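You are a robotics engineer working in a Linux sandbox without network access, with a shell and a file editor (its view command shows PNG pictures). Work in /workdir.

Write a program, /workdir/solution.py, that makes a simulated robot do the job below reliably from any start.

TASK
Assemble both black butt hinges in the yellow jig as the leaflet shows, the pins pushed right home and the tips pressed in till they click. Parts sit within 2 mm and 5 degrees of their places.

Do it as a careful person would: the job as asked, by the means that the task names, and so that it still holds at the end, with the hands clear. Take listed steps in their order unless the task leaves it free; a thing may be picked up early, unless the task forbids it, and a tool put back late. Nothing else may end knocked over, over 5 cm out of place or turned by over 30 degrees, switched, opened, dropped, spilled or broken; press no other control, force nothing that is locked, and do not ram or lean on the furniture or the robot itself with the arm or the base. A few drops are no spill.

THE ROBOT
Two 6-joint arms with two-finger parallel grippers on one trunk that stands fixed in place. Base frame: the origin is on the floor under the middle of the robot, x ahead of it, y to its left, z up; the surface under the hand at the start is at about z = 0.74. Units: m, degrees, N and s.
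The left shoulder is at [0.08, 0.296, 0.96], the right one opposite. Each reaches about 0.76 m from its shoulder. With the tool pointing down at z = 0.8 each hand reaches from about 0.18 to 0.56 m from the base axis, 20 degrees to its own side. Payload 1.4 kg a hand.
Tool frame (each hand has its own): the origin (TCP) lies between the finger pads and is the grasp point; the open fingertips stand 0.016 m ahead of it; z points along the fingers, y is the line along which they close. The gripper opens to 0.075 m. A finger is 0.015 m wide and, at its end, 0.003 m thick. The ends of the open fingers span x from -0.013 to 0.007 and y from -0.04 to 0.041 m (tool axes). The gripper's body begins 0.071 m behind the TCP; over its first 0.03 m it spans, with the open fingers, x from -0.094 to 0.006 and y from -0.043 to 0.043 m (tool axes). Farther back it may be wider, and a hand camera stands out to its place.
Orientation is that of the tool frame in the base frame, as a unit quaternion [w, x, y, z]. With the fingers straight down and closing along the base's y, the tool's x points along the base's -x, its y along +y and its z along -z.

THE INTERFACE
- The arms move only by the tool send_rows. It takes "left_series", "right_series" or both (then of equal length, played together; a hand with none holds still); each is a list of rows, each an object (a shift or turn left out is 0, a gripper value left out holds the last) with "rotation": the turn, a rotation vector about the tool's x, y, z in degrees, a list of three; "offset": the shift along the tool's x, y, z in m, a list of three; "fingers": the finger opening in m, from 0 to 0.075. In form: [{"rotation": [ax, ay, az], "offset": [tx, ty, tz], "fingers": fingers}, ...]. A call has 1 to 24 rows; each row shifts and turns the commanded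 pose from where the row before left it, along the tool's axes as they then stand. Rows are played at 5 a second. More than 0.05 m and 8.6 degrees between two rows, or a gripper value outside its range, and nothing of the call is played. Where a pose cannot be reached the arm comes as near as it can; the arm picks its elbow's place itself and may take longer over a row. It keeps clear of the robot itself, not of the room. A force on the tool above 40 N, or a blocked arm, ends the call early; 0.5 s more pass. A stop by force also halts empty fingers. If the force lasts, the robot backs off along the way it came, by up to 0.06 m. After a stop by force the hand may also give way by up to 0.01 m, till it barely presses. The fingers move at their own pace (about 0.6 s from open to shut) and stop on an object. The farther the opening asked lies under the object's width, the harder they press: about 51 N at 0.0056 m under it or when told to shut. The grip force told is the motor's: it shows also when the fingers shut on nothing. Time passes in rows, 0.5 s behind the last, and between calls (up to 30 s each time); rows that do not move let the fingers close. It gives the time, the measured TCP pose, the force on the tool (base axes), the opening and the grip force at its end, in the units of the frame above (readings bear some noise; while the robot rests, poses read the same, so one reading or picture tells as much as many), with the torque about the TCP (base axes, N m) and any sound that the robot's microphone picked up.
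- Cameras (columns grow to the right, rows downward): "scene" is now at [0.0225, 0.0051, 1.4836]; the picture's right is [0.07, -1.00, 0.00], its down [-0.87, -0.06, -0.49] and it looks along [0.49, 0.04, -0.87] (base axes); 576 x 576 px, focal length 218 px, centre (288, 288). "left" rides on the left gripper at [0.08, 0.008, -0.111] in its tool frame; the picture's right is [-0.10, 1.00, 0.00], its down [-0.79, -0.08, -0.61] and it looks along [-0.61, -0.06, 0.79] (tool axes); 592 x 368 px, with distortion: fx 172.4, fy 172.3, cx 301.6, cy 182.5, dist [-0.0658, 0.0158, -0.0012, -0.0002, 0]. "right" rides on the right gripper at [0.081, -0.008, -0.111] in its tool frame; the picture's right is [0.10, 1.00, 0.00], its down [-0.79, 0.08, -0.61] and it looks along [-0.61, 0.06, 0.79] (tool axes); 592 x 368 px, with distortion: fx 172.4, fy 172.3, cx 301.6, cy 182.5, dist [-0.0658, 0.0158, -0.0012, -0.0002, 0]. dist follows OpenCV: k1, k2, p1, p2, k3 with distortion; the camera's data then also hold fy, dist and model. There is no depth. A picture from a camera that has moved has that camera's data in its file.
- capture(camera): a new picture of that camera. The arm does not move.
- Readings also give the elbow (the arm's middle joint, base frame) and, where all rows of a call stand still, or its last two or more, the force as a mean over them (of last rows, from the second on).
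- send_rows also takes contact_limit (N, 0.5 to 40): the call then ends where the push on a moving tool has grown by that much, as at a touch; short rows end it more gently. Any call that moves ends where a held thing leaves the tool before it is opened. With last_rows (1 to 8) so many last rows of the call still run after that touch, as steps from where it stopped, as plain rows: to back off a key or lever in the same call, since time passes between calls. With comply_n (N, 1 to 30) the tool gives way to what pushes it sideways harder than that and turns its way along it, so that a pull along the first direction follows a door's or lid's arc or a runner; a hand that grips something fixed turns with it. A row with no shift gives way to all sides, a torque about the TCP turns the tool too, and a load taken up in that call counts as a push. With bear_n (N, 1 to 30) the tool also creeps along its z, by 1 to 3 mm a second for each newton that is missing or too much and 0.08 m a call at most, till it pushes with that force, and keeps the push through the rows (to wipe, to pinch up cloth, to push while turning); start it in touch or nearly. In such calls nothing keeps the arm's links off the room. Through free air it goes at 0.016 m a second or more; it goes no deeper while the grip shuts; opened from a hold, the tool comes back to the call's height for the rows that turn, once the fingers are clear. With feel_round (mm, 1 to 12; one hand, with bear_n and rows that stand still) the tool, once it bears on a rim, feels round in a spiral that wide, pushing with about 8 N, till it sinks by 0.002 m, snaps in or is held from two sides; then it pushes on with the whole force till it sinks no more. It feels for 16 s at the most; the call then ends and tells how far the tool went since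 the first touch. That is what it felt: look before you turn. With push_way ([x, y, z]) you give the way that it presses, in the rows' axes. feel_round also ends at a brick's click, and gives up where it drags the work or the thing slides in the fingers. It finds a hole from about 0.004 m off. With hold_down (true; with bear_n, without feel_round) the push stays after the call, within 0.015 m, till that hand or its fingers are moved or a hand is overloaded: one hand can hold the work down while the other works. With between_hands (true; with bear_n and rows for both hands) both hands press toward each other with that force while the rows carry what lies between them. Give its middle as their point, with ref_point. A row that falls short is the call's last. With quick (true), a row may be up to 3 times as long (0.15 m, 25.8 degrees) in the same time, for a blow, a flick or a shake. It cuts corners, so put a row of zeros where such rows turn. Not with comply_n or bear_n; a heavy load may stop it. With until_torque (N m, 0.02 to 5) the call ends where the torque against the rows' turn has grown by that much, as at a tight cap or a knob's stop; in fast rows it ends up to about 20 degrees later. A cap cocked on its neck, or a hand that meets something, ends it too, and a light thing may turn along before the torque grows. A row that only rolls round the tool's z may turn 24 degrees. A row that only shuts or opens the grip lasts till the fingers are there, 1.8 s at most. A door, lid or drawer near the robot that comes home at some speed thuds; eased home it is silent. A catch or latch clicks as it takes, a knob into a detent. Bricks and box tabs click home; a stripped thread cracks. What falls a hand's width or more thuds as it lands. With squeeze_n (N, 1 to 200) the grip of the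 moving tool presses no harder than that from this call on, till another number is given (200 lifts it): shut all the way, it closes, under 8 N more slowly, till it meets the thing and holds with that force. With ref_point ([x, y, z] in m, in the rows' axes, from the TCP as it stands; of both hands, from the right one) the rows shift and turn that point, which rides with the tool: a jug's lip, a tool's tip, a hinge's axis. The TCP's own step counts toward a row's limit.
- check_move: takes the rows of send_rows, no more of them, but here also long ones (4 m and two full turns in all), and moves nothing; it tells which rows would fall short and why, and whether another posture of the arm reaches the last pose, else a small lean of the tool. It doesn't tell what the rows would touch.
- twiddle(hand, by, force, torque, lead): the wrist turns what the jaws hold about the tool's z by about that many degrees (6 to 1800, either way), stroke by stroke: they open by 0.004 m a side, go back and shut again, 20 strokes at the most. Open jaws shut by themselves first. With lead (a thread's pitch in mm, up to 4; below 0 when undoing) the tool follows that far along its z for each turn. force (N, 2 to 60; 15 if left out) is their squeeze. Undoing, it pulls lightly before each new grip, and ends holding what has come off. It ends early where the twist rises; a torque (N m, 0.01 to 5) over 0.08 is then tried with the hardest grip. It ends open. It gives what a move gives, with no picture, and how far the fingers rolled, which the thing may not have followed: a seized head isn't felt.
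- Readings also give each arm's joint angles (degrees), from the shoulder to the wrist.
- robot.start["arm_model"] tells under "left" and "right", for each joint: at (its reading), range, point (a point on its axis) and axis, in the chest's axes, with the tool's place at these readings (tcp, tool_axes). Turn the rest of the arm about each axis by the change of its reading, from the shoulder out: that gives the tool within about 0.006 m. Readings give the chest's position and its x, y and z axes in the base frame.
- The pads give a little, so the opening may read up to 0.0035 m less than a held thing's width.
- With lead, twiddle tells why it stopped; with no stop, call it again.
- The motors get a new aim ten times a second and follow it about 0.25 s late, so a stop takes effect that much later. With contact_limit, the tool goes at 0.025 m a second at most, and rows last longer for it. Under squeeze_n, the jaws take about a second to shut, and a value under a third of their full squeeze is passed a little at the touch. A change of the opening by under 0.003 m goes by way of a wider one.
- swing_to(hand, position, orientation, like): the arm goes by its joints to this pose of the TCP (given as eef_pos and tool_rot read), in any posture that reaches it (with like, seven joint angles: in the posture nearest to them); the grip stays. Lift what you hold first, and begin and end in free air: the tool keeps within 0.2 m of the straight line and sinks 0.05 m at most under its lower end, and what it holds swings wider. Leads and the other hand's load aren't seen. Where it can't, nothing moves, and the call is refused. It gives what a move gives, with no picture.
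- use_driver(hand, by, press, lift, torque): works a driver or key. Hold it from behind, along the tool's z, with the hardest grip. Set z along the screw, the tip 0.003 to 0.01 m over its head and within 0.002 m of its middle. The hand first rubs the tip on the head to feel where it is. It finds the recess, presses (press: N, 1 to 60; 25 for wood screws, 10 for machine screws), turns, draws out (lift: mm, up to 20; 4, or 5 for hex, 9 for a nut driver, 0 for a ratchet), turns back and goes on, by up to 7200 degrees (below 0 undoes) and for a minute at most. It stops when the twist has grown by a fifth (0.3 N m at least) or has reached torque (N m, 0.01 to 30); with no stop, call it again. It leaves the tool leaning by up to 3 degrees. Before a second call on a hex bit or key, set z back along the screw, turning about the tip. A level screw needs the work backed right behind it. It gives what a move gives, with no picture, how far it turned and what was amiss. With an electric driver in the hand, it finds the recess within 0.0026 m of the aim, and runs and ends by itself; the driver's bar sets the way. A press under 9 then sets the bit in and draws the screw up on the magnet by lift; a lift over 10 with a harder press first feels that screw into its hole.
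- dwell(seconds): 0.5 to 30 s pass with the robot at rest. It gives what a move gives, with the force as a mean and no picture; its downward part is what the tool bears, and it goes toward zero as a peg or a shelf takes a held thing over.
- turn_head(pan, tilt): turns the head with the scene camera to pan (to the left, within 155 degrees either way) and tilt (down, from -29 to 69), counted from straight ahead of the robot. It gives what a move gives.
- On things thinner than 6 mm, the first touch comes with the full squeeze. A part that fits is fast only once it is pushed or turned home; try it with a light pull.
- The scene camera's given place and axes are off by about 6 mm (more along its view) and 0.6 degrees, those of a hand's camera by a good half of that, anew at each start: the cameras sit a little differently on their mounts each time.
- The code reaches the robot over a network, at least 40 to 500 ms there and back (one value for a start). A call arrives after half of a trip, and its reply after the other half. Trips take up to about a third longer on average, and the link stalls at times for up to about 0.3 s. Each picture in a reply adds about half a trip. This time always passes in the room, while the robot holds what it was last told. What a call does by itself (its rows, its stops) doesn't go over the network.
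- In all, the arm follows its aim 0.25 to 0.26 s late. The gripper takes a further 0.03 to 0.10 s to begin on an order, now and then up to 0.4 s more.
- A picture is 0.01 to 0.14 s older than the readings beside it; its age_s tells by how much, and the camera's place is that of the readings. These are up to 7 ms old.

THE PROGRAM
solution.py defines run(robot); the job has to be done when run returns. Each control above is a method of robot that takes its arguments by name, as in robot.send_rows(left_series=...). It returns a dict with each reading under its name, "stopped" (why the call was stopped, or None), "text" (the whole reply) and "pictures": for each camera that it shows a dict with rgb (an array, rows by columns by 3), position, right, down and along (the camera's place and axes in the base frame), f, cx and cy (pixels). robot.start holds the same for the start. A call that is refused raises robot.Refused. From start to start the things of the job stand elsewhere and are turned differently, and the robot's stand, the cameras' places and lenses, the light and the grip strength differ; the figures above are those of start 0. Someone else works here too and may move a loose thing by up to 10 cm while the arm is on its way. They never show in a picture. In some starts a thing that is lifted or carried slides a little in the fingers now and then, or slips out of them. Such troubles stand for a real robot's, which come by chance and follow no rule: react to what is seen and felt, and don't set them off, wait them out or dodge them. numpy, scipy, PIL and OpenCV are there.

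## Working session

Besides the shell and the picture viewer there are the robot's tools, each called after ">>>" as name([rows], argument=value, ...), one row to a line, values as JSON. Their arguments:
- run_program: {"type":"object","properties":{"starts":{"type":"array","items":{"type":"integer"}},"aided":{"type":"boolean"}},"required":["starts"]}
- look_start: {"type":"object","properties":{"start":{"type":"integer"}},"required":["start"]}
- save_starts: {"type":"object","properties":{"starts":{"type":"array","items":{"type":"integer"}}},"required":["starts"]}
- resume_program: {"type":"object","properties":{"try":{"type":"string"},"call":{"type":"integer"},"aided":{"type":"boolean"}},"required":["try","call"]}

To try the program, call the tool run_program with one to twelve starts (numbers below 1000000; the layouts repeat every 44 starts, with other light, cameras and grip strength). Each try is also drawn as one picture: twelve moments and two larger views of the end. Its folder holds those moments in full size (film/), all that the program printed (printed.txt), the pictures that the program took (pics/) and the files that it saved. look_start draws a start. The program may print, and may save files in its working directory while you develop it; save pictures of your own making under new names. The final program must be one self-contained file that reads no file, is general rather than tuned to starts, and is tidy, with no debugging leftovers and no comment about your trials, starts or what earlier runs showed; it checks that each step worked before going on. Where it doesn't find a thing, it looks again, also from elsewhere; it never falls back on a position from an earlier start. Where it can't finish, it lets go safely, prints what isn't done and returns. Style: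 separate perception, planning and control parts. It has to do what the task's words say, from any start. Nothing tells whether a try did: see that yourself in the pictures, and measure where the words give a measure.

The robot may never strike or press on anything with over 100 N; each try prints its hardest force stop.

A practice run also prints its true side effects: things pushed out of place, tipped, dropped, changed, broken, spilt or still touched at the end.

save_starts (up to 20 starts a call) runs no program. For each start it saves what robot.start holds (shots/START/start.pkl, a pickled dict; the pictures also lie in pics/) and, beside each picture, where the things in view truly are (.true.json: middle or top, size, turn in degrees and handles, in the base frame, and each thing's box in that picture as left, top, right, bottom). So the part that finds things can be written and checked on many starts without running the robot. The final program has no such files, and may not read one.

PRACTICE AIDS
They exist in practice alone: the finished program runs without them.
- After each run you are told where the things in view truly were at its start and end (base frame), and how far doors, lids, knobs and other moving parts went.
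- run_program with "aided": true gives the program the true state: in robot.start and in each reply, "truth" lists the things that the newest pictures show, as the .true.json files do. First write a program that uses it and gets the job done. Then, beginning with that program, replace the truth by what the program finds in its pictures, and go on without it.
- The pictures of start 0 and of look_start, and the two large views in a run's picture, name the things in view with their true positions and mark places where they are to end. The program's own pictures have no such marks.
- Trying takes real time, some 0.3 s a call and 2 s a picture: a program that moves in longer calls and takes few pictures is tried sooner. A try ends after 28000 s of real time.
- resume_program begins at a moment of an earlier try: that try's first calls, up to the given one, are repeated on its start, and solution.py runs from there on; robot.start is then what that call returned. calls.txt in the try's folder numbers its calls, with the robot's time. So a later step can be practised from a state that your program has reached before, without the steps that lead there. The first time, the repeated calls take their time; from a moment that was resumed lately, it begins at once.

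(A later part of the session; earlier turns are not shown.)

```bash
cd /workdir && cat src/g_job.py
```

```text
# ======================================================================================
# The job: what lies where
# ======================================================================================

ORDER = (LEAF3, LEAF2, PIN, TIP)
ATTEMPTS = 7
CLEAR_Z = TABLE_Z + 52 * MM         # nothing on the table but the leaflet stands this high
PUSHES = {PIN: 9, TIP: 15}          # N that bring a head home


class Hinge:
    """A nest of the jig, the parts that were put in, and the names of those found to sit well."""

    def __init__(self, label, place):
        self.label, self.place, self.parts, self.checked = label, place, {}, set()

    def seat(self, name):
        """Where a part belongs; all go by the three-knuckle leaf as it lies, as far as the nest's wall lets them."""
        if name == LEAF3:
            return self.place
        x, y, z = apply(inverse(self.place), self.parts[LEAF3].pose[:3, 3])
        along = {LEAF2: 0, PIN: -HINGE_HALF_LENGTH, TIP: HINGE_HALF_LENGTH}[name]
        return self.place @ pose((max(x, -0.9 * MM) if name == LEAF2 else x, y + along, z))

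    def bodies(self):
        return [*self.parts.values(), *([body_of(SHADE, self.place)] if LEAF2 in self.parts else [])]


class Bench:
    """What is known of the table, kept up to date from the pictures."""

    def __init__(self, fixtures):
        self.fixtures, self.loose = fixtures, []
        self.lost = {}              # for a kind of part, where one of them went astray
        self.taken_from = None      # where the last part was picked up
        self.hinges = [Hinge(label, fixtures[JIG].pose @ pose(nest)) for label, nest in zip(("far", "near"), NESTS)]
        self.leaflet = Body("leaflet", LEAFLET_SPACE, fixtures[JIG].pose)

    def scene(self):
        return [*self.fixtures.values(), *self.loose, *(body for hinge in self.hinges for body in hinge.bodies())]

    def obstacles(self, part):
        spaces = [] if self.in_slot(part) else [Body(name, shape, self.fixtures[name].pose)
                                                for name, shape in RACK_SPACES.items()]
        return [self.leaflet, *spaces, *(body for body in self.scene() if body is not part)]

    def slots(self, name):
        return [self.fixtures[HOLDERS[name]].pose @ pose(np.array(slot) * MM) for slot in SLOTS[name]]

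    def open_seats(self, name):
        """The poses in which a leaf may have come to lie in a nest."""
        seats = [hinge.place for hinge in self.hinges if name in LEAVES and name not in hinge.parts]
        return seats + [tipped(seat, 19 * DEG) for seat in seats if name == LEAF2]

    def in_slot(self, part):
        return any(np.abs(part.corners() - part.at(slot).corners()).max() < 6 * MM for slot in self.slots(part.name))

    def left(self, name):
        """How many parts of a kind have yet to go in."""
        return sum(name not in hinge.parts for hinge in self.hinges)

    def credible(self, parts, spot):
        """The parts around a spot, without the strays of a kind whose slots hold all that are left of it."""
        parts = [part for part in parts if within_span(part, spot)]
        stowed = [part.name for part in parts if self.in_slot(part)]
        return [part for part in parts
                if self.in_slot(part) or part.name in self.lost or stowed.count(part.name) < self.left(part.name)]

    def free_slot(self, part, near):
        """A slot with no other part in it; of two, the one near a point."""
        def crowding(slot):
            centre = part.at(slot).centre()
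            room = min([np.linalg.norm(centre - other.centre()) for other in self.loose if other is not part] + [0.04])
            return 0.1 * np.linalg.norm(centre - near) - room

        return min(self.slots(part.name), key=crowding)

    def give_up(self, hinge, name):
        """A part is not in its place after all, and has to be looked for."""
        self.lost[name] = hinge.parts.pop(name).centre()
        hinge.checked.discard(name)

    def look(self, arm, spot, unknowns=(), firm=False):
        """Takes a picture, and finds in it the tool's true pose, the held part's and those of the unknowns.

        The fixture nearest to the spot tells where the camera is; where that is very much in
        doubt, the others help. With firm, the hold is taken as known.
        """
        picture, tool = arm.capture(), arm.tool
        root = np.linalg.cholesky(arm.error.predict(arm.angles, arm.travel)[1] + spread(0.7, 0.4) ** 2)
        anchor = min(self.fixtures.values(), key=lambda body: body.distances(spot[None])[0])
        held = [arm.held] if arm.held else []
        scene = [body for body in self.scene() if np.linalg.norm(body.pose[:3, 3] - tool[:3, 3]) < 0.45] + held
        hand, views = Body("hand", hand_shape(arm.gap, 1.0), tool), []
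        for doubt in (1, 2, 3.5):
            moving = [copy.copy(unknown) for unknown in unknowns]
            for part in held:
                part.pose = tool @ arm.hold
                moving.append(Unknown(part, np.zeros((6, 6)), held=True) if firm else in_hand(part, tool, doubt))
            view = View(picture, Unknown(hand.at(tool), doubt * root), arm.mount, scene, moving)
            wide = doubt * np.linalg.norm(root[:3]) > 10 * MM
            agreement = view.register([body for body in self.fixtures.values() if body is anchor or wide and body in scene])
            view.fit([anchor])
            agreement = max(agreement, view.support(anchor))
            holding = view.support(arm.held) if held and not firm else 1
            as_expected = doubt == 1 and not wide and (agreement > 0.2 or view.support(anchor, best=True) > 0.7)
            if as_expected or agreement > 0.35:
                surprise = 0.05 * doubt + 0.01 * np.sum((doubt * view.carrier.steps) ** 2)
                views.append((min(view.size(anchor) / 100, 2) * agreement + holding - surprise, view))
            if agreement > 0.55 and holding > 0.65:
                break
        if not views:
            raise Trouble(f"the {anchor.name} is not where the {arm.name} camera should see it")
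        view = max(views, key=lambda pair: pair[0])[1]
        view.update()
        tool = view.carrier.body.pose
        arm.learn(tool, view.covariance)
        if held and view.support(arm.held) > 0.4:
            arm.hold = inverse(tool) @ arm.held.pose
        return view

    def survey(self, arm, name, spot):
        """Looks down on a spot, renews the list of the loose parts around it, and gives those of that kind.

        Where a part is out of its slot, a second picture from the side settles at which height it lies.
        """
        names = LEAVES if name in LEAVES else (name,)
        spot = np.array([min(spot[0], self.fixtures[JIG].pose[0, 3] + 60 * MM), spot[1], TABLE_Z + 22 * MM])
        above = viewpoint(arm.kinematics, arm.side, spot, 0.22, wide=True)
        travel(arm, above, fingers=OPEN)
        self.loose = [part for part in self.loose if part.name not in names or not within_span(part, spot)]
        expected = [body_of(kind, place) for kind in names for place in self.slots(kind) + self.open_seats(kind)]
        paint = SHAPES[name][0].paint
        search = PartSearch(self.look(arm, spot), paint, self.leaflet)
        candidates = search.candidates(names, spot, [part for part in expected if within_span(part, spot, 80 * MM)])
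        found = self.credible(search.best(candidates), spot)
        if strays := [part for part in found if not self.in_slot(part)]:
            aside = 70 * MM * unit(strays[0].pose[:3, 0] * [1, 1, 0])
            places = [shifted(above, sign * aside) for sign in (-1, 1)]
            travel(arm, easiest(arm.kinematics, [(0, place) for place in places if has_room(place, [self.leaflet])]))
            second = PartSearch(self.look(arm, spot), paint, self.leaflet)
            candidates = [(merit + 1.5 * second.merit(part, 0.6, 1), part) for merit, part in candidates]
            found = self.credible(search.best(candidates), spot)
        self.loose += found
        return [part for part in found if part.name == name]


def raised(arm, tool, gap=0.0):
    """The pose lifted, where needed, till the fingers, opened to at least that gap, and their load clear all on the table."""
    points = apply(tool, np.concatenate([solid.corners for solid in hand_shape(max(gap, arm.gap))[:4]]))
    if arm.held:
        points = np.r_[points, arm.held.at(tool @ arm.hold).corners()]
    return shifted(tool, max(CLEAR_Z - points[:, 2].min(), 0) * Z)


def travel(arm, goal, fingers=None):
    """Goes up, then across to over the goal."""
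    above = raised(arm, arm.tool, fingers or 0)
    if above[2, 3] > arm.tool[2, 3] + 4 * MM:
        arm.reach(above, within=5, step=12 * MM)
    arm.reach(raised(arm, goal, fingers or 0), within=4, fingers=fingers)


def backed(tool, distance):
    return tool @ pose(-distance * Z)


# ======================================================================================
# The job: finding, taking and putting down
# ======================================================================================

def sightings(bench, arm, name):
    """Yields loose parts of a kind, looking from one spot after another; one that went astray comes first."""
    holder, jig = (bench.fixtures[kind].pose[:3, 3] for kind in (HOLDERS[name], JIG))
    around = np.array([(0, 0, 0), (-0.03, 0.09, 0), (-0.03, -0.09, 0), (-0.12, 0, 0), (0.08, 0, 0)])
    spots = [(spot, False) for spot in (*(holder + around), (holder + jig) / 2, jig)]
    if name in bench.lost:
        spots = [(spot, True) for spot in bench.lost[name] + around] + spots
    for spot, strays_only in spots:
        try:
            parts = bench.survey(arm, name, spot)
            strays = [part.centre() for part in parts if not bench.in_slot(part)]
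            if strays and np.linalg.norm((strays[0] - spot)[:2]) > 80 * MM:
                parts = bench.survey(arm, name, strays[0])
        except Trouble as trouble:
            print(f"{name}: {trouble}")
            continue
        if strays_only and len(parts) < bench.left(name):
            parts = [part for part in parts if not bench.in_slot(part)]
        yield from sorted(parts, key=lambda part: bench.in_slot(part) * np.linalg.norm(part.centre() - jig))


def fetch(bench, arm, name, seat):
    """Takes a part for a seat, and gives the grip and the pose in which the part is to arrive.

    A part that cannot be gripped as the seat needs is first laid in a slot of its holder.
    """
    for _ in range(3):
        for part in sightings(bench, arm, name):
            obstacles, slot = bench.obstacles(part), bench.free_slot(part, part.centre())
            if plan := plan_transfer(arm.kinematics, arm.side, part, seat, obstacles):
                take(bench, arm, part, plan[0])
                return plan
            if plan := plan_transfer(arm.kinematics, arm.side, part, slot, obstacles, stowing=True):
                take(bench, arm, part, plan[0])
                put_down(bench, arm, plan[1])
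                break
            print(f"{name}: no grip reaches the one at {part.centre().round(3)}")
        else:
            break
    raise Trouble(f"no {name} can be taken")


def take(bench, arm, part, grip):
    """Grips a loose part and lifts it."""
    spot = bench.lost[part.name] = bench.taken_from = part.centre()
    travel(arm, backed(part.pose @ grip, 22 * MM), fingers=STRADDLE)
    for distance, slack, within in ((22, 3.0, 2.0), (4, 1.0, 1.3), (0, 1.0, (1.5, 1.2, 0.6))):
        before = part.pose
        view = bench.look(arm, spot, [lying(part, slack, slack)])
        if view.support(part) < 0.3:
            part.pose = before
            if distance and view.support(part, best=distance < 10) < 0.3:       # close by, the hand may hide much of it
                raise Trouble(f"the {part.name} is not where it was")
        arm.reach(backed(part.pose @ grip, distance * MM), within, tries=6, step=8 * MM)
    arm.fingers(0.0)
    least, most = (1.5, 8) if part.name == PIN and grip[1, 3] > 10 * MM else (10, 15)       # by the shank, or not
    if not least * MM < arm.gap < most * MM:
        raise Trouble(f"the fingers did not close on the {part.name}")
    hold = inverse(arm.tool) @ part.pose
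    hold[1, 3] = 0
    hold[:3, :3] = rot(np.cross(hold[:3, 1], unit(hold[:3, 1] * [1, 0, 1]))) @ hold[:3, :3]
    bench.loose.remove(part)
    del bench.lost[part.name]
    arm.held, arm.hold = part, hold
    arm.reach(raised(arm, arm.tool), within=5, step=10 * MM)
    bench.look(arm, spot)


def let_go(arm):
    """Opens the fingers and draws them back along their own length."""
    arm.held = None
    arm.fingers(STRADDLE)
    arm.reach(backed(arm.tool, 22 * MM), within=4, step=8 * MM)


def put_down(bench, arm, place):
    """Lays the held part in a slot of its holder."""
    for height in (30 * MM, 10 * MM):
        travel(arm, shifted(place, height * Z) @ inverse(arm.hold))
        bench.look(arm, place[:3, 3])
        arm.reach(shifted(place, 10 * MM * Z) @ inverse(arm.hold), step=8 * MM)
    arm.feed(place @ inverse(arm.hold), -Z, 0.5 * MM, 12 * MM, 0.4)
    arm.held.pose = place
    bench.loose.append(arm.held)
    let_go(arm)


def free_hand(bench, arm):
    """After a trouble: puts back what the hand still holds, or notes where it was lost."""
    try:
        if arm.held and arm.gap > 1.5 * MM:
            put_down(bench, arm, bench.free_slot(arm.held, bench.taken_from))
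    except Trouble as trouble:
        print(f"putting back: {trouble}")
    try:
        if arm.held:
            bench.lost[arm.held.name] = arm.held.at(arm.tool @ arm.hold).centre()
            if arm.gap > 1.5 * MM:
                arm.feed(shifted(arm.tool, (TABLE_Z - arm.tool[2, 3]) * Z), -Z, 20 * MM, 15 * MM, 0.2)
        let_go(arm)
    except Trouble as trouble:
        print(f"letting go: {trouble}")
    arm.held = None


# ======================================================================================
# The job: putting the parts in
# ======================================================================================

LEAF_OFFSETS = [(0, 0, 0), (0, 1.2, 0), (0, -1.2, 0), (-1.2, 0, 0), (1.2, 0, 0)]
BORE_OFFSETS = [(0, 0, 0), (0, 0, 0), (0, 0, -1.5), (0, 0, 1.5), (1.3, 0, 0), (-1.3, 0, 0)]


def sight(bench, arm, spot, low):
    """Finds how the held part now lies in the fingers, and the fingers before the jig.

    Low over the yellow jig the outline of a pin or tip is too faint to go by, while a pin's
    point stands out against the hinge.
    """
    part = arm.held
    view = bench.look(arm, spot, firm=low and part.name not in LEAVES)
    if view.support(part) < 0.35 and part.name in LEAVES:
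        raise Trouble(f"the {part.name} has shifted in the fingers")
    if low and part.name == PIN:
        arm.hold = inverse(view.carrier.body.pose) @ with_point_seen(view, part)


def approaches(bench, arm, arrival, way, clear, offsets, point=(0, 0, 0)):
    """Lines the held part up, clear short of its arrival, once for each offset; yields the tool's goal."""
    def tool_for(aim, short):
        return shifted(aim, -short * way) @ inverse(arm.hold)

    spot = arrival[:3, 3]
    for offset in offsets:
        aim = shifted(arrival, np.array(offset) * MM)
        travel(arm, tool_for(aim, clear + 8 * MM))
        sight(bench, arm, spot, low=False)
        arm.reach(tool_for(aim, clear + 5 * MM), within=1.5, step=6 * MM)
        sight(bench, arm, spot, low=True)
        arm.reach(tool_for(aim, clear + 1 * MM), within=1 + np.abs(way), step=4 * MM)
        for _ in range(3):
            sight(bench, arm, spot, low=True)
            before = arm.command
            arm.settle(tool_for(aim, clear), within=0.7 + 1.5 * np.abs(way), tries=8, point=apply(arm.hold, point))
            if np.linalg.norm(twist_between(before, arm.command)[:3]) < 1.5 * MM:
                break
        yield tool_for(aim, 0)
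        arm.reach(tool_for(aim, clear + 5 * MM), within=3, step=6 * MM)
    raise Trouble(f"the {arm.held.name} does not go into its place")


def lay_leaf(bench, arm, hinge, grip, arrival):
    leaf = arm.held
    clearance = hinge.place[:3, :3] @ ((-0.4, 0, 0) if leaf.name == LEAF3 else (0.4, 0.6, 0)) * MM
    for goal in approaches(bench, arm, shifted(arrival, clearance), -Z, 15 * MM, LEAF_OFFSETS):
        arm.feed(goal, -Z, 0.5 * MM, 15 * MM, 0.4)
        if arm.short(goal, -Z) > 2.5 * MM and arm.sway(goal, -Z, hinge.place[:3, 1]):
            arm.feed(goal, -Z, 0.5 * MM, 12 * MM, 0.2)
        if arm.short(goal, -Z) < 3 * MM:
            break
    leaf.pose, hinge.parts[leaf.name] = hinge.seat(leaf.name), leaf
    let_go(arm)


def insert_pin(bench, arm, hinge, grip, arrival):
    """Leads the pin halfway in, takes a new grip farther out on its head, and pushes it home."""
    pin, way = arm.held, arrival[:3, 1]
    travel(arm, shifted(arrival, -55 * MM * way) @ inverse(arm.hold))       # from here the camera sees more of the jig
    bench.look(arm, arrival[:3, 3], firm=True)
    for goal in approaches(bench, arm, arrival, way, PIN_LENGTH + 2 * MM, BORE_OFFSETS, PIN_LENGTH * Y):
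        if arm.feed(goal, way, PIN_LENGTH - 9 * MM, 13 * MM, 0.5):
            break
    try:
        slide_in(arm, goal, way, 52 * MM)
        picture = arm.capture()
        picture.pose = arm.mount
        if shank_shows(picture, arm.hold, arm.short(goal, way) + 14 * MM):
            raise Trouble("the pin has gone past the bore")
        pin.pose = shifted(arrival, -arm.short(goal, way) * way)
        goal = shifted(arrival @ grip, -3.5 * MM * way - 0.4 * MM * Z)
        grip_anew(bench, arm, hinge, inverse(arrival) @ goal)
        slide_in(arm, goal, way, 4 * MM)
        arm.press(goal, way, arm.hold[:3, 3], PUSHES[PIN])
    except Trouble:
        if arm.gap > 1.5 * MM and arm.held:
            hinge.checked -= set(LEAVES)
            arm.reach(shifted(goal, -(PIN_LENGTH + 10 * MM) * way), within=5, step=6 * MM)
        if arm.held and (arm.gap > 1.5 * MM or arm.short(goal, way) > PIN_LENGTH - 20 * MM):
            raise
    pin.pose, hinge.parts[PIN] = shifted(arrival, -max(arm.short(goal, way), 0) * way), pin
    let_go(arm)


def grip_anew(bench, arm, hinge, grip):
    """Lets the half-inserted pin settle in its bore, so that the fingers do not lever the hinge."""
    pin, arm.held = arm.held, None
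    hinge.parts[PIN] = pin
    arm.fingers(STRADDLE)
    arm.reach(pin.pose @ grip, within=2, step=5 * MM)
    bench.look(arm, pin.pose[:3, 3], [Unknown(pin, spread(np.array([0.2, 2, 0.2]), 0.05))])
    arm.reach(pin.pose @ grip, within=(0.8, 1.5, 0.8), tries=8, step=5 * MM)
    arm.fingers(0.0)
    if arm.gap < 8 * MM:
        raise Trouble("the fingers did not close on the pin")
    arm.held, arm.hold = hinge.parts.pop(PIN), inverse(grip)


def slide_in(arm, goal, way, till):
    """Feeds the pin through the knuckles, easing it a little each time that it binds."""
    for nudge in ((0, 0, 0), (0, 0, -3), (3, 0, 3), (-6, 0, 0), (3, 0, 3), (0, 0, -3)):
        if any(nudge):
            arm.play([shifted(arm.command, np.array(nudge) * MM - 20 * MM * way)], step=5 * MM)
        if arm.feed(goal, way, till, 20 * MM, 0.4) or arm.short(goal, way) < till + 4 * MM:
            return
    raise Trouble("the pin jams in the knuckles")


def insert_tip(bench, arm, hinge, grip, arrival):
    """Presses the tip in till it clicks, or till it holds against a light pull."""
    tip, way, clicks = arm.held, -arrival[:3, 1], arm.clicks
    for goal in approaches(bench, arm, arrival, way, STEM_LENGTH + 3 * MM, BORE_OFFSETS[:4], -STEM_LENGTH * Y):
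        arm.feed(goal, way, 2 * MM, 9 * MM, 0.5)
        arm.press(goal, way, arm.hold[:3, 3], PUSHES[TIP])
        if arm.clicks > clicks or not arm.feed(shifted(goal, -8 * MM * way), -way, 0, 21 * MM, 0.3):
            break
    tip.pose, hinge.parts[TIP] = arrival, tip
    let_go(arm)


def push_home(bench, arm, hinge, name):
    """Sees whether a pin or tip is home, and while it is not, pushes it with the edges of the nearly shut fingers."""
    part, limit = hinge.parts[name], {PIN: 0.7 * MM, TIP: 0.2 * MM}[name]
    for push in range(4):
        if part.name == TIP or standing_out(hinge, name) < 10 * MM:
            if measure_head(bench, arm, hinge, name) < limit + push * 0.3 * MM:
                return
        if push == 3:
            raise Trouble(f"the {name} stays short of home")
        seat, out = hinge.seat(name), standing_out(hinge, name)
        way = -arm.side * seat[:3, 1]
        goal, touch = plan_push(arm.kinematics, arm.side, seat)
        travel(arm, shifted(goal, -(out + 9 * MM) * way), fingers=3 * MM)
        bench.look(arm, seat[:3, 3])
        arm.reach(shifted(goal, -(out + 8 * MM) * way), within=(1, 2, 1.5), step=8 * MM)
        arm.feed(goal, way, -3 * MM, 9 * MM + out / 4, 0.6)
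        met = arm.press(goal, way, touch, PUSHES[name], rock=3 * MM if push or name == TIP else 0)
        arm.reach(shifted(goal, -(out + 7 * MM) * way), within=4, step=8 * MM)
        part.pose = seat
        if not met:
            bench.give_up(hinge, name)
            raise Trouble(f"the {name} is no longer in the hinge")


def standing_out(hinge, name):
    """How far a pin or tip is thought to stand out from its seat."""
    return np.linalg.norm(hinge.parts[name].pose[:3, 3] - hinge.seat(name)[:3, 3])


# ======================================================================================
# The job: the checks
# ======================================================================================

def check_leaves(bench, arm, hinge):
    """Sees by their screw holes whether the leaves lie flat in the nest, from a second place if they do not seem to."""
    doubtful = [hinge.parts[name] for name in LEAVES if name in hinge.parts]
    for distance, shift in ((0.16, 20 * MM), (0.14, 0)):
        travel(arm, viewpoint(arm.kinematics, arm.side, apply(hinge.place, shift * Y), distance), fingers=OPEN)
        picture = bench.look(arm, hinge.place[:3, 3]).picture
        for leaf in list(doubtful):
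            offsets = hole_offsets(picture, leaf.at(hinge.place))
            near = np.all(np.abs(offsets[:, :2]) < np.array([2.8, 1.7]) * MM, axis=1)
            if near[:2].any() and near.sum() > 1:
                leaf.pose = hinge.place @ pose(np.median(offsets[near], axis=0))
                doubtful.remove(leaf)
                hinge.checked.add(leaf.name)
        if not doubtful:
            return
    for leaf in doubtful:
        bench.give_up(hinge, leaf.name)
    raise Trouble(f"the {doubtful[0].name} does not lie flat in its nest")


def measure_head(bench, arm, hinge, name):
    """How far the head of a pin or tip stands out from the end of its nest."""
    outward = arm.side * hinge.place[:3, 1]
    end = shifted(hinge.seat(name), -((hinge.parts[LEAF3].pose - hinge.place)[:3, 3] @ outward) * outward)
    travel(arm, viewpoint(arm.kinematics, arm.side, end[:3, 3] + 10 * MM * outward, 0.13), fingers=OPEN)
    gap = head_gap(bench.look(arm, end[:3, 3]).picture, end[:3, 3], outward)
    if gap < -3 * MM:
        raise Trouble("the hinge has moved in its nest")
    hinge.parts[name].pose = shifted(hinge.seat(name), max(gap, 0) * outward)
    return gap


# ======================================================================================
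# The job: the order of the steps
# ======================================================================================

class Hands:
    """The left hand serves the leaves and tips, the right the pins; only one is at the jig at a time."""

    def __init__(self, bench, left, right):
        self.bench, self.left, self.right, self.busy = bench, left, right, None

    def for_part(self, name):
        arm = self.right if name == PIN else self.left
        if self.busy is not arm:
            self.stand_by()
        self.busy = arm
        return arm

    def stand_by(self):
        if self.busy:
            rack = self.bench.fixtures[PIN_RACK if self.busy is self.right else TIP_RACK]
            travel(self.busy, viewpoint(self.busy.kinematics, self.busy.side, rack.pose[:3, 3], 0.26, wide=True), fingers=OPEN)
        self.busy = None


def do_step(bench, arm, hinge, name):
    if name not in hinge.parts:
        grip, arrival = fetch(bench, arm, name, hinge.seat(name))
        {PIN: insert_pin, TIP: insert_tip}.get(name, lay_leaf)(bench, arm, hinge, grip, arrival)
    if name in LEAVES:
        check_leaves(bench, arm, hinge)
    else:
        push_home(bench, arm, hinge, name)
        hinge.checked.add(name)


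def assemble(bench, hands, hinge):
    """Does the hinge's open steps in the leaflet's order, each till its check passes."""
    failures = dict.fromkeys(ORDER, 0)
    while name := next((name for name in ORDER if name not in hinge.checked), None):
        if failures[name] == ATTEMPTS:
            return
        try:
            do_step(bench, hands.for_part(name), hinge, name)
        except Trouble as trouble:
            print(f"{hinge.label} hinge, {name}: {trouble}")
            failures[name] += 1
            free_hand(bench, hands.busy)
            hands.busy.error.distrust()


def inspect(bench, hands):
    """Does the checks of the heads again, since later steps may have jarred them; the pins, which sit looser, come last."""
    for name, hinge in itertools.product((TIP, PIN), bench.hinges):
        if name in hinge.checked:
            hinge.checked.remove(name)
            assemble(bench, hands, hinge)


def get_ready(robot, arm):
    """Moves an arm out of the head's view, and calibrates its camera."""
    shots = [(Picture(robot.start["pictures"][arm.name]), arm.gap)]
    for place in ((0.27, 0.4, 0.97), (0.33, 0.44, 0.92), (0.24, 0.42, 1.0)):
        try:
            arm.swing(pose(np.multiply(place, (1, arm.side, 1)), DOWN))
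            shots.append((arm.capture(), arm.gap))
            arm.mount = calibrate(inverse(arm.reading) @ shots[-1][0].pose, shots)
            return
        except Trouble as trouble:
            print(trouble)
    raise Trouble(f"the {arm.name} arm could not be made ready")


def find_bench(robot):
    for turn in (None, (0, 55), (-15, 62), (15, 62), (0, 67)):
        if turn:
            robot.turn_head(pan=turn[0], tilt=turn[1])
        try:
            return Bench(find_fixtures(Picture(robot.capture(camera="scene")["pictures"]["scene"])))
        except Trouble as trouble:
            print(trouble)
    raise Trouble("the jig and the holders were not found")


def finish(bench, hands):
    for hinge in bench.hinges:
        assemble(bench, hands, hinge)
    inspect(bench, hands)
    undone = [f"{name} of the {hinge.label} hinge" for hinge in bench.hinges for name in ORDER if name not in hinge.checked]
    print("Not done: " + ", ".join(undone) if undone else "Both hinges are assembled.")
    hands.stand_by()


def run(robot):
    try:
        arms = [Arm(robot, name) for name in ("left", "right")]
        for arm in arms:
            get_ready(robot, arm)
        bench = find_bench(robot)
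        finish(bench, Hands(bench, *arms))
    except (Trouble, robot.Refused) as trouble:
        print(f"Stopped: {trouble}")
```

```bash
cd /workdir && cat src/c_vision.py src/d_fit.py
```

```text
# ======================================================================================
# Perception: pictures, and the edges of the known shapes in them
# ======================================================================================

# Lightness and warmth of each paint, against the table's.
PAINT_LOOK = np.array([(0, 0), (0.03, 0.66), (-0.07, 0.73), (-0.02, 0.48), (0.04, 0.02), (-0.15, -0.03), (0, 0.33),
                       (0.06, 0.6), (0, 0)])
YELLOWNESS = (0.5, 0.5, -1)     # weights of red, green and blue
EDGE_BIAS = 0.15                # pixels by which blur and gleam may shift a whole edge


class Picture:
    """A picture with its lens; pose is the camera's place, first as read and then as fitted."""

    def __init__(self, shot):
        self.focal = np.array([shot["f"], shot.get("fy", shot["f"])], float)
        self.centre = np.array([shot["cx"], shot["cy"]], float) - 0.5
        self.dist = np.array(shot.get("dist", np.zeros(5)), float)
        axes = Rotation.from_matrix(np.column_stack([shot["right"], shot["down"], shot["along"]])).as_matrix()
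        self.pose = pose(shot["position"], axes)
        self.rgb = balance(np.asarray(shot["rgb"], np.float32))
        self.size = np.array(self.rgb.shape[1::-1])
        self.look = appearance(cv2.GaussianBlur(self.rgb, (0, 0), 0.6))

    def project(self, points):
        local = (points - self.pose[:3, 3]) @ self.pose[:3, :3]
        flat = np.clip(local[..., :2] / np.maximum(local[..., 2:], 1e-3), -3, 3)
        x, y = flat[..., 0], flat[..., 1]
        k1, k2, p1, p2, k3 = self.dist
        r2 = x * x + y * y
        radial = 1 + r2 * (k1 + r2 * (k2 + r2 * k3))
        bent = np.stack([x * radial + 2 * p1 * x * y + p2 * (r2 + 2 * x * x),
                         y * radial + 2 * p2 * x * y + p1 * (r2 + 2 * y * y)], -1)
        return bent * self.focal + self.centre

    def rays(self, pixels):
        flat = (np.asarray(pixels, float).reshape(-1, 1, 2) - self.centre) / self.focal
        if len(flat):
            flat = cv2.undistortPointsIter(flat, np.eye(3), self.dist, None, None, (cv2.TERM_CRITERIA_COUNT, 12, 0))
        return unit(np.c_[flat[:, 0], np.ones(len(flat))]) @ self.pose[:3, :3].T

    def on_level(self, pixels, height):
        rays, eye = self.rays(pixels), self.pose[:3, 3]
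        return eye + rays * ((height - eye[2]) / np.minimum(rays[:, 2], -1e-3))[:, None]

    def shows(self, pixels, margin=3):
        return np.all((pixels > margin) & (pixels < self.size - 1 - margin), axis=-1)


def balance(rgb):
    """Takes out the colour cast; most of what the cameras see is grey."""
    pixels = rgb[::4, ::4].reshape(-1, 3) + 1
    light = pixels.max(axis=1)
    pixels = pixels[(light >= min(40, np.median(light))) & (light <= max(235, np.median(light)))]
    tints = pixels / pixels.mean(axis=1, keepdims=True)
    grey = np.median(tints, axis=0)
    for _ in range(2):
        off = np.abs(tints / grey - 1).max(axis=1)
        grey = np.median(tints[off <= max(0.2, off.min())], axis=0)
    return rgb / grey


def appearance(rgb):
    """Lightness and warmth (yellow against blue) of each pixel; warmth hardly changes in shadow."""
    warm = (0.65 * rgb[..., 0] + 0.35 * rgb[..., 1]) + 8
    return np.stack([0.25 * np.log(warm), 1 - (rgb[..., 2] + 8) / warm], -1).astype(np.float32)


def sample(image, pixels):
    pixels = pixels.astype(np.float32)
    return cv2.remap(image, pixels[..., 0], pixels[..., 1], cv2.INTER_CUBIC, borderMode=cv2.BORDER_REPLICATE)


def profiles(image, pixels, across, offsets):
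    """The image along a short line across each edge point, smoothed a little along the edge."""
    spots = pixels[:, None] + across[:, None] * offsets[:, None]
    along = (across[:, ::-1] * [1, -1])[:, None]
    return sum(sample(image, spots + k * along) for k in (-1, 0, 1)) / 3


def edge_offsets(rgb, pixels, across):
    """How far across from each point the colour is halfway between the edge's two sides."""
    offsets = np.arange(-2.5, 2.6, 0.25)
    colours = profiles(rgb, pixels, across, offsets)
    colours = colours - 0.6 * colours.mean(axis=2, keepdims=True)
    change = unit(colours[:, -4] - colours[:, 3])
    middles = offsets[1:] - 0.125
    slope = np.maximum(np.einsum("nkc,nc->nk", np.diff(colours, axis=1), change), 0)
    slope = slope ** 2 * np.exp(-0.5 * (middles / 2.0) ** 2) + 1e-9
    return slope @ middles / slope.sum(axis=1)


def edge_slopes(picture, points, across, pivot):
    """Pixels that edge points move across their edges, for a twist about a pivot."""
    pixels = picture.project(points)
    by_shift = np.stack([np.sum((picture.project(points + 1e-5 * axis) - pixels) * across, axis=1)
                         for axis in np.eye(3)], 1) / 1e-5
    return np.c_[by_shift, np.cross(points - pivot, by_shift)]


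class Outline:
    """Points on those edges of a body where the picture should change from one paint to another."""

    def __init__(self, picture, body, scene, spacing=3.0):
        eye = picture.pose[:3, 3]
        own_eye = apply(inverse(body.pose), eye)
        segments = []
        for solid in body.shape:
            front = (solid.heights(own_eye) > 0)[solid.faces]
            shown = front.any(axis=1) if solid.paint in (YELLOW, STEEL) else front[:, 0] != front[:, 1]
            segments.append(solid.corners[solid.ends[shown]])
        segments = np.concatenate(segments)
        ends = picture.project(apply(body.pose, segments))
        length = np.minimum(np.linalg.norm(ends[:, 1] - ends[:, 0], axis=1), 600)
        count = np.maximum(np.round(length / spacing), 1).astype(int)
        which = np.repeat(np.arange(len(count)), count)
        share = (np.arange(len(which)) - np.repeat(np.cumsum(count) - count, count) + 0.5) / count[which]
        run = segments[which, 1] - segments[which, 0]
        points = segments[which, 0] + share[:, None] * run
        placed = apply(body.pose, points)
        pixels = picture.project(placed)
        along = unit(picture.project(apply(body.pose, points + 1e-4 * unit(run))) - pixels)
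        across = along[:, ::-1] * [1, -1]
        keep = np.flatnonzero(picture.shows(pixels) & ((placed - eye) @ picture.pose[:3, 2] > 0.02))

        sides = pixels[keep, None] + across[keep, None] * np.array([-1.5, -0.3, 0.3, 1.5])[:, None]
        depth, paint = render(eye, picture.rays(sides), scene)
        depth, paint = depth.reshape(-1, 4), paint.reshape(-1, 4)
        step = PAINT_LOOK[paint[:, 2]] - PAINT_LOOK[paint[:, 1]]
        good = ((depth[:, 1:3].max(axis=1) > np.linalg.norm(placed[keep] - eye, axis=1) - 2.5 * MM)
                & (paint[:, 0] == paint[:, 1]) & (paint[:, 2] == paint[:, 3])
                & (np.linalg.norm(step, axis=1) > 0.05) & np.all(paint != HIDDEN, axis=1))
        keep = keep[good]
        self.body, self.points, self.across = body, points[keep], across[keep]
        self.step, self.paints = step[good], paint[good, 1:3]
        self.weight = np.minimum(length / count / spacing, 1)[which][keep]
        self.on_edge = (np.unique(which[keep])[:, None] == which[keep]).astype(float)

    def pixels(self, picture):
        return picture.project(apply(self.body.pose, self.points))

    def response(self, picture, reach):
        """How well the picture steps in the expected way, at half pixels across each edge point."""
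        offsets = np.arange(-reach - 1, reach + 1.1, 0.5)
        look = profiles(picture.look, self.pixels(picture), self.across, offsets)
        slope = np.einsum("nkc,nc->nk", look[:, 4:] - look[:, :-4], self.step)
        return offsets[2:-2], slope / np.sum(self.step ** 2, axis=1, keepdims=True)

    def match(self, picture, reach):
        """Finds the edge next to each point; sets where it lies and how clear it is."""
        self.found = self.pixels(picture)
        self.clear = np.zeros(len(self.points))
        if not len(self.points):
            return
        offsets, response = self.response(picture, reach)
        middle = response[:, 1:-1]
        peaks = np.where((middle >= response[:, :-2]) & (middle > response[:, 2:]), middle, 0)
        best = np.argmax(np.minimum(peaks, 0.6) * np.exp(-0.5 * (offsets[1:-1] / reach) ** 2), axis=1)
        self.clear = np.clip((peaks[np.arange(len(best)), best] - 0.08) / 0.25, 0, 1)
        found = self.found + self.across * offsets[1:-1][best, None]
        self.found = found + self.across * edge_offsets(picture.rgb, found, self.across)[:, None]

    def misses(self, picture):
        return np.sum((self.found - self.pixels(picture)) * self.across, axis=1)

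    def gradient(self, picture, pivot):
        return edge_slopes(picture, apply(self.body.pose, self.points), self.across, pivot)

    def weighted(self, rows, weights):
        """The rows weighted for least squares, given that all points of a straight edge share one error."""
        shared = (self.on_edge * weights) @ rows / (self.on_edge @ weights + EDGE_BIAS ** -2)[:, None]
        return (rows - self.on_edge.T @ shared) * weights[:, None]

    def confirmed(self, picture):
        """The share of the outline that the picture confirms, in the directions in which it is least and most."""
        good = self.clear * (np.abs(self.misses(picture)) < 1.0)
        weighted = self.across.T * self.weight
        return eigvalsh((weighted * good) @ self.across + 0.4 * np.eye(2), weighted @ self.across + np.eye(2))


# ======================================================================================
# Perception: fitting the camera's pose and the parts' poses to a picture
# ======================================================================================

class Unknown:
    """A body whose pose a fit may change, by a twist about a pivot with a known spread."""

    def __init__(self, body, root, pivot=None, held=False):
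        self.body, self.root, self.held = body, root, held
        self.mean = body.pose
        self.pivot = body.pose[:3, 3] if pivot is None else pivot
        self.steps = np.zeros(6)

    def motion(self):
        twist = self.root @ self.steps
        return shifted(turned_about(pose(), self.pivot, twist[3:]), twist[:3])


def lying(body, shift=1.5, turn=1.5):
    """A thing at rest that may have moved by about so many mm and degrees; a tilted one may also sink or rock."""
    if body.pose[2, 2] > np.cos(1 * DEG):
        return Unknown(body, spread(np.array([shift, shift, 0.05]), np.array([0.03, 0.03, turn])))
    sink, roll = (0.6 * shift, turn) if body.name in LEAVES else (0.15 * shift, 0.01)
    root = spread(np.array([shift, shift, sink]), np.array([turn, roll, turn]), body.pose[:3, :3])
    return Unknown(body, root, body.centre())


def in_hand(part, tool, doubt):
    """A held part may have slid and swivelled between the pads.

    A pin or tip seldom slides, and the camera, which looks along it, could not tell a slide along its axis.
    """
    across, along = tool[:3, 1], part.pose[:3, 1]
    axes = np.column_stack([across, along, np.cross(across, along)])
    pivot = part.pose[:3, 3] + along * ((apply(tool, (0, 0, 12 * MM)) - part.pose[:3, 3]) @ along)
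    shifts = (0.3, 1.2 * doubt, 1.2 * doubt) if part.name in LEAVES else (0.3, 0.1, 3 if doubt > 2 else 0.2)
    turns = {PIN: (0.3, 0.01, 0.5), TIP: (1.0, 0.01, 0.5)}.get(part.name, (2.0 * doubt, 2.0 * doubt, 0.5))
    return Unknown(part, spread(np.array(shifts), np.array(turns), axes), pivot, held=True)


class View:
    """One picture, with the hand (or head) that took it."""

    def __init__(self, picture, carrier, mount, scene, unknowns):
        self.picture, self.carrier, self.mount = picture, carrier, mount
        self.scene = scene + [carrier.body]
        self.unknowns, self.outlines = unknowns, {}
        self.covariance = carrier.root @ carrier.root.T
        self.update()

    def update(self):
        carried = self.carrier.motion()
        self.carrier.body.pose = carried @ self.carrier.mean
        self.picture.pose = self.carrier.body.pose @ self.mount
        for unknown in self.unknowns:
            unknown.body.pose = (carried if unknown.held else pose()) @ unknown.motion() @ unknown.mean

    def slopes(self, outline, unknown):
        """Pixels that the outline moves across itself for each step of an unknown."""
        pivot = apply(unknown.body.pose @ inverse(unknown.mean), unknown.pivot)
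        slopes = outline.gradient(self.picture, pivot) @ unknown.root
        return -slopes if unknown is self.carrier else slopes

    def search(self, unknown, bodies):
        """Tries many poses of an unknown, so that the fit begins at the right edges."""
        outlines = [Outline(self.picture, body, self.scene, 4.0) for body in bodies]
        outlines = [outline for outline in outlines if len(outline.points)]
        if not outlines:
            return
        slopes = np.concatenate([self.slopes(outline, unknown) for outline in outlines])
        blur = np.percentile(np.linalg.norm(slopes, axis=1), 80)
        if blur < 0.8:
            return
        reach = int(min(4 * blur + 2, 45))
        response = np.concatenate([np.clip(outline.response(self.picture, reach)[1], 0, 0.5) * outline.weight[:, None]
                                   for outline in outlines]).astype(np.float32)
        random = np.random.default_rng(len(slopes))
        mean, scatter = np.zeros(6), 1.5 * np.eye(6)
        for width in np.geomspace(np.clip(0.6 * blur, 1.2, 6), 1.2, 5):
            smooth = np.pad(cv2.GaussianBlur(response, (0, 0), sigmaX=width, sigmaY=0.01), ((0, 0), (1, 1)))
            trials = random.multivariate_normal(mean, scatter, 1500)
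            cells = np.clip((2 * (trials @ slopes.T + reach) + 1.5).astype(int), 0, smooth.shape[1] - 1)
            scores = (smooth[np.arange(len(slopes)), cells].sum(axis=1)
                      - 0.1 * np.sum((trials + unknown.steps) ** 2, axis=1))
            best = trials[np.argsort(-scores)[:50]]
            mean, scatter = best.mean(axis=0), 1.5 * np.cov(best.T)
        unknown.steps = unknown.steps + best[0]
        self.update()

    def refine(self, bodies, reaches):
        """Least squares on the edges of the bodies, for the camera and all unknowns together."""
        unknowns = [self.carrier] + self.unknowns
        for reach in reaches:
            self.outlines = {body: Outline(self.picture, body, self.scene) for body in bodies}
            for outline in self.outlines.values():
                outline.match(self.picture, reach)
            for _ in range(3):
                normal = np.eye(6 * len(unknowns))
                pull = -np.concatenate([unknown.steps for unknown in unknowns])
                for body, outline in self.outlines.items():
                    own = [unknown for unknown in unknowns if unknown.body is body]
                    moving = own if own and own[0].held else own + [self.carrier]
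                    rows = np.hstack([self.slopes(outline, unknown) if unknown in moving
                                      else np.zeros((len(outline.points), 6)) for unknown in unknowns])
< truncated lines 287-307 >
..., (3, 2, 2))
        return self

    def with_part(self, body, shift, turn):
        """The view, its camera taken as known, with one more body fitted into it."""
        steady = Unknown(self.carrier.body, np.zeros((6, 6)))
        return View(self.picture, steady, self.mount, self.scene[:-1] + [body], [lying(body, shift, turn)]).fit()

    def support(self, body, best=False):
        """The share of the body's outline that the picture confirms, in its worst direction or its best."""
        return self.outlines[body].confirmed(self.picture)[int(best)]

    def size(self, body):
        """How much of the body's outline the picture should show."""
        return self.outlines[body].weight.sum()


def colours_along(picture, points, across):
    """The colours of a narrow strip around each point."""
    return sample(picture.rgb, picture.project(points[:, None] + np.linspace(-2, 2, 9)[:, None] * MM * across))


def with_point_seen(view, pin):
    """A held pin's pose, swivelled about its head till its point lies where the brass ends in the picture."""
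    picture, hand = view.picture, view.carrier.body
    head, across = apply(pin.pose, -HEAD_LENGTH / 2 * Y), hand.pose[:3, 1] * np.sign(hand.pose[:3, 1] @ pin.pose[:3, 0])
    poses = [turned_about(pin.pose, head, angle * across) for angle in np.arange(-8, 12.1, 0.25) * DEG]
    rims = np.array([apply(place, PIN_LENGTH * Y) + 1.5 * MM * place[:3, 2] for place in poses])
    brass = colours_along(picture, rims, across).mean(axis=1) @ (1, 0, -0.72)
    end = np.argmin(gaussian_filter1d(brass, 3, order=1, mode="nearest"))
    hidden = cast(picture.pose[:3, 3], unit(rims - picture.pose[:3, 3]), [Body("hand", hand.shape[4:], hand.pose)])[1] == HIDDEN
    return pin.pose if hidden[:end + 3].any() else poses[end]


def shank_shows(picture, pin, start):
    """Whether a held pin's shank is to be seen from so far behind its shoulder on; poses are in the tool frame."""
    points = apply(pin, np.linspace(start, PIN_LENGTH - 3 * MM, 20)[:, None] * Y)
    return np.median(appearance(colours_along(picture, points, Y))[..., 1].mean(axis=1)) > 0.09


def hole_offsets(picture, leaf):
    """How far from their places the jig's yellow shows through a leaf's screw holes; infinite where it does not."""
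    steps = np.arange(-4.5, 4.6, 0.25) * MM
    patch = np.stack(np.broadcast_arrays(steps[:, None], steps, 0), -1)
    offsets = []
    for hole in SCREW_HOLES[leaf.name]:
        yellow = sample(picture.rgb, picture.project(apply(leaf.pose, hole + patch))) @ YELLOWNESS
        yellow = cv2.GaussianBlur(yellow - np.median(yellow), (0, 0), 2)
        peak = yellow.max()
        offsets.append(patch[yellow > 0.5 * peak].mean(axis=0) if peak > 3 + 3 * np.median(np.abs(yellow))
                       else np.full(3, np.inf))
    return np.array(offsets)


def head_gap(picture, seat, outward):
    """How far from its seat a head begins: there the hinge's top turns from black to brass."""
    toward = unit(np.cross(np.cross(outward, picture.pose[:3, 3] - seat), outward))
    ring = np.array([rot(angle * outward) @ toward for angle in np.linspace(-40, 40, 11) * DEG]) * KNUCKLE_RADIUS
    along = np.arange(-30, 25, 0.25) * MM
    colours = sample(picture.rgb, picture.project(seat + along[:, None, None] * outward + ring)).mean(axis=1)
    warm = np.convolve(appearance(colours)[:, 1] > 0.3, np.ones(20), "valid")[10:] == 20
    if not warm.any():
        raise Trouble("the hinge's end is not to be seen")
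    around = slice(np.argmax(warm), np.argmax(warm) + 21)
    yellow = np.maximum.accumulate(colours[around] @ YELLOWNESS)
    return np.interp((yellow[0] + yellow[-1]) / 2, yellow, along[around])


def calibrate(mount, shots):
    """Where a camera truly sits on its hand, from the fingers' outline in (picture, gap) pairs."""
    shares = np.concatenate([k + (np.arange(count) + 0.5) / count for k, count in enumerate((16, 3, 2, 8, 12))])

    def outline(gap, ahead=0.0):
        one = np.stack([np.interp(shares + ahead, np.arange(6), column) for column in FINGER_OUTLINE.T], 1)
        return np.r_[one + gap / 2 * Y, (one + gap / 2 * Y) * [1, -1, 1]]

    shifts = np.array(list(itertools.product(np.arange(-12, 12.1, 1.2), repeat=3))) * MM
    scores = -0.05 * np.sum((shifts / (4 * MM)) ** 2, axis=1)
    for picture, gap in shots:
        picture.pose = mount
        light = np.log(picture.rgb + 10)
        edges = np.linalg.norm(np.dstack([cv2.Sobel(light, -1, *way) / 8 for way in ((1, 0), (0, 1))]), axis=2)
        edges = cv2.GaussianBlur(np.minimum(edges, 0.1), (0, 0), 0.8)
        scores = scores + sample(edges, picture.project(outline(gap) - shifts[:, None])).sum(axis=1)

    root = spread(3.5, 0.35)
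    steps = np.linalg.solve(root, np.r_[shifts[np.argmax(scores)], 0, 0, 0])
    confirmed = []
    for reach in (3, 2, 2, 1.5, 1.5):
        normal, pull, confirmed = np.eye(6), -steps, []
        for picture, gap in shots:
            picture.pose = twisted(mount, root @ steps)
            points = outline(gap)
            pixels = picture.project(points)
            across = unit(picture.project(outline(gap, 0.01)) - pixels)[:, ::-1] * [1, -1]
            offsets = np.arange(-reach - 0.75, reach + 0.8, 0.25)
            light = np.log(np.maximum(profiles(picture.rgb, pixels, across, offsets), 0) + 10)
            contrast, offsets = np.linalg.norm(light[:, 6:] - light[:, :-6], axis=2), offsets[3:-3]
            best = np.argmax(np.minimum(contrast, 0.3 + 0.05 * contrast) * np.exp(-0.5 * (offsets / reach) ** 2), axis=1)
            misses = offsets[best] + edge_offsets(picture.rgb, pixels + across * offsets[best, None], across)
            clear = np.clip((contrast[np.arange(len(best)), best] - 0.08) / 0.2, 0, 1)
            rows = -edge_slopes(picture, points, across, picture.pose[:3, 3]) @ root
            weights = clear / ((0.25 * reach) ** 2 + misses ** 2)
            normal += rows.T @ (rows * weights[:, None])
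            pull = pull + rows.T @ (weights * misses)
            confirmed.append(clear * (np.abs(misses) < 0.6))
        steps = steps + np.linalg.solve(normal, pull)
    if np.max(confirmed, axis=0).mean() < 0.6:
        raise Trouble("a hand camera does not show its fingers clearly")
    return twisted(mount, root @ steps)


# ======================================================================================
# Perception: searching a picture for a kind of thing
# ======================================================================================

SEARCH_SPAN = 0.17      # loose parts are looked for this far around a spot


def ramp(value, low, high):
    return np.clip((value - low) / (high - low), 0, 1)


def evidence(picture, paint, bare=False):
    """For each pixel, how much it looks like the paint; on the bare table a little warmth is enough for brass."""
    light, warmth = picture.look[..., 0], picture.look[..., 1]
    if paint == WOOD:
        return ramp(warmth, 0.05, 0.15) * ramp(warmth, 0.6, 0.5)
    if paint == BLACK:
        around = cv2.morphologyEx(cv2.medianBlur(light, 5), cv2.MORPH_CLOSE, np.ones((91, 91), np.uint8))
        return ramp(around - light, 0.03, 0.1) * ramp(warmth, 0.2, 0.08)
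    gleam = ramp(light - cv2.blur(light, (25, 25)), 0.05, 0.1) * ramp(warmth, 0.1, 0.2) if paint == BRASS else 0
    return np.maximum(ramp(warmth + 0.22 * bare, 0.42, 0.55), gleam)


def top_view(shape, turn, cell, size):
    image = np.zeros((size, size), np.uint8)
    for solid in shape:
        corners = (solid.corners @ rot(turn * Z).T)[:, :2] / cell + size // 2
        cv2.fillConvexPoly(image, cv2.convexHull(np.round(16 * corners[:, ::-1]).astype(np.int32)), 255, cv2.LINE_AA, 4)
    return image.astype(np.float32) / 255


def likely_places(picture, field, shape, level, middle, span, turns, cell, count, rounds=1):
    """Poses at which the shape, seen from above, covers the most evidence and has the least around it.

    Each round gives up to count poses, and leaves the next one only the evidence that its best does not explain.
    """
    steps = np.arange(-span, span, cell)
    grid = np.stack(np.broadcast_arrays(middle[0] + steps[:, None], middle[1] + steps, level), -1)
    pixels = picture.project(grid)
    flat = sample(field.astype(np.float32), pixels) * picture.shows(pixels, 0)
    extent = np.abs(np.concatenate([solid.corners for solid in shape])[:, :2]).max(axis=0)
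    size = 2 * int(np.linalg.norm(extent) / cell) + 11
    kernels, places = [], []
    for turn in turns:
        inside = top_view(shape, turn, cell, size)
        ring = cv2.dilate(inside, np.ones((7, 7), np.uint8)) - inside
        kernels.append(inside / inside.sum() - 0.7 * ring / ring.sum())
    for _ in range(rounds):
        scores = [cv2.filter2D(flat, -1, kernel, borderType=cv2.BORDER_CONSTANT) for kernel in kernels]
        scores, best_turn = np.max(scores, axis=0), np.argmax(scores, axis=0)
        for rank in range(count):
            at = np.unravel_index(np.argmax(scores), scores.shape)
            if scores[at] < 0.15:
                break
            places.append(pose(grid[at], rot(turns[best_turn[at]] * Z)))
            scores[np.linalg.norm(grid - grid[at], axis=-1) < 6 * cell] = 0
            if rank == 0:
                flat[Body("guess", shape, places[-1]).distances(grid.reshape(-1, 3)).reshape(flat.shape) < 3 * cell] = 0
    return places


def find_fixtures(picture):
    """The jig and the three holders, from a picture of the head camera."""
    fixtures = {}
    head = Unknown(Body("head", [], picture.pose), np.zeros((6, 6)))
    rows, columns = np.indices(picture.rgb.shape[:2])
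    ground = picture.on_level(np.c_[columns.ravel(), rows.ravel()], TABLE_Z + 7 * MM)
    free = np.ones(rows.shape, bool)
    for name, paint in ((JIG, YELLOW), (TRAY, WOOD), (PIN_RACK, WOOD), (TIP_RACK, WOOD)):
        found = []
        for place in likely_places(picture, evidence(picture, paint) * free, SHAPES[name][:1], TABLE_Z + 10 * MM,
                                   (0.4, 0.0), 0.7, np.arange(-30, 31, 5) * DEG, 4 * MM, 5):
            body = body_of(name, shifted(place, -10 * MM * Z))
            view = View(picture, head, pose(), [*fixtures.values(), body], [lying(body, 6, 3)]).fit()
            apart = all(other.distances(body.corners()).min() > 10 * MM for other in fixtures.values())
            if apart and view.support(body) > 0.33:
                found.append((view.support(body) * view.size(body), body))
        if not found:
            raise Trouble(f"the {name} is not to be seen")
        body = fixtures[name] = max(found, key=lambda pair: pair[0])[1]
        for known in (body, Body("leaflet", LEAFLET_SPACE, fixtures[JIG].pose)):
            free &= (known.distances(ground) > 25 * MM).reshape(free.shape)
    return fixtures


def resting_choices(picture, guess, scene):
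    """The ways in which a part can rest so that the picture shows it where the guess lies."""
    seen, choices = picture.project(guess.centre()), []
    for level in TABLE_Z + np.array([22, 5, 13, 30, 38]) * MM:
        body = rested(guess.name, shifted(guess.pose, picture.on_level(seen, level)[0] - guess.centre()), scene)
        if abs(body.centre()[2] - level) < 6 * MM:
            body.pose = shifted(body.pose, picture.on_level(seen, body.centre()[2])[0] - body.centre())
            if all(np.abs(body.corners() - other.corners()).max() > 3 * MM for other in choices):
                choices.append(body)
    return choices


def within_span(part, spot, margin=0.0):
    return np.abs(part.centre() - spot).max() < SEARCH_SPAN + margin


class PartSearch:
    """Looks for loose parts of one paint in a view whose camera is registered."""

    def __init__(self, view, paint, leaflet):
        self.view, self.picture, self.scene = view, view.picture, view.scene[:-1]
        rows, columns = np.mgrid[1:self.picture.size[1]:3, 1:self.picture.size[0]:3]
        rays = self.picture.rays(np.c_[columns.ravel(), rows.ravel()])
        paints = cast(self.picture.pose[:3, 3], rays, view.scene + [leaflet])[1]
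        paints = cv2.resize(paints.reshape(rows.shape).astype(np.uint8), tuple(self.picture.size),
                            interpolation=cv2.INTER_NEAREST)
        alike = np.isin(paints, (HIDDEN, BLACK) if paint == BLACK else (HIDDEN, YELLOW, BRASS))
        self.open = ~binary_dilation(alike, np.ones((3, 3)))
        bare = ~binary_dilation(paints != TABLE, np.ones((9, 9)))
        self.field = evidence(self.picture, paint, bare) * self.open

    def silhouette(self, body, pieces=None):
        mask = np.zeros(self.field.shape, np.uint8)
        for solid in body.shape[:pieces]:
            pixels = self.picture.project(apply(body.pose, solid.corners))
            cv2.fillConvexPoly(mask, cv2.convexHull(np.round(16 * pixels).astype(np.int32)), 1, cv2.LINE_8, 4)
        return mask > 0

    def merit(self, body, shift, turn):
        """Fits a part into the view; tells how much its edges and its area speak for it, or against it."""
        trial = self.view.with_part(body, shift, turn * (3 if body.name == TIP else 1))
        area, head = self.silhouette(body) & self.open, self.silhouette(body, 1)
        if body.name == PIN and self.field[head].sum() <= 0.3 * head.sum():
            return -1       # without its head, a pin could lie either way round
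        edges = trial.outlines[body].confirmed(self.picture) @ (0.7, 0.3)
        return (trial.size(body) * (edges + self.field[area].sum() / max(area.sum(), 1) - 1.05)
                - 0.5 * np.sum(trial.unknowns[0].steps ** 2))

    def candidates(self, names, middle, expected):
        """The (merit, part) pairs that may explain the picture; the expected parts are favoured."""
        trials = [(body.at(body.pose), slack) for body in expected for slack in (0.4, 2)]
        found = [(1.5 * self.merit(body, slack, 0.75 * slack), body) for body, slack in trials]
        for name in names:
            for place in likely_places(self.picture, self.field, SHAPES[name], TABLE_Z + 16 * MM, middle,
                                       SEARCH_SPAN + 70 * MM, np.arange(0, 360, 6) * DEG, 2 * MM, 3, rounds=4):
                for body in resting_choices(self.picture, body_of(name, place), self.scene):
                    found.append((self.merit(body, 3.5, 4), body))
                    body = rested(name, body.pose, self.scene)
                    found.append((self.merit(body, 1.5, 2), body))
        return [(merit, body) for merit, body in found if merit > 0]

    def best(self, candidates):
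        """The best of the candidates, without those that would cover the same pixels."""
        parts, taken = [], np.zeros(self.field.shape, bool)
        for merit, body in sorted(candidates, key=lambda pair: -pair[0]):
            area = self.silhouette(body)
            if merit > (12 if body.name in LEAVES else 1) and taken[area].mean() < 0.25:
                parts.append(body)
                taken |= area
        return parts
```

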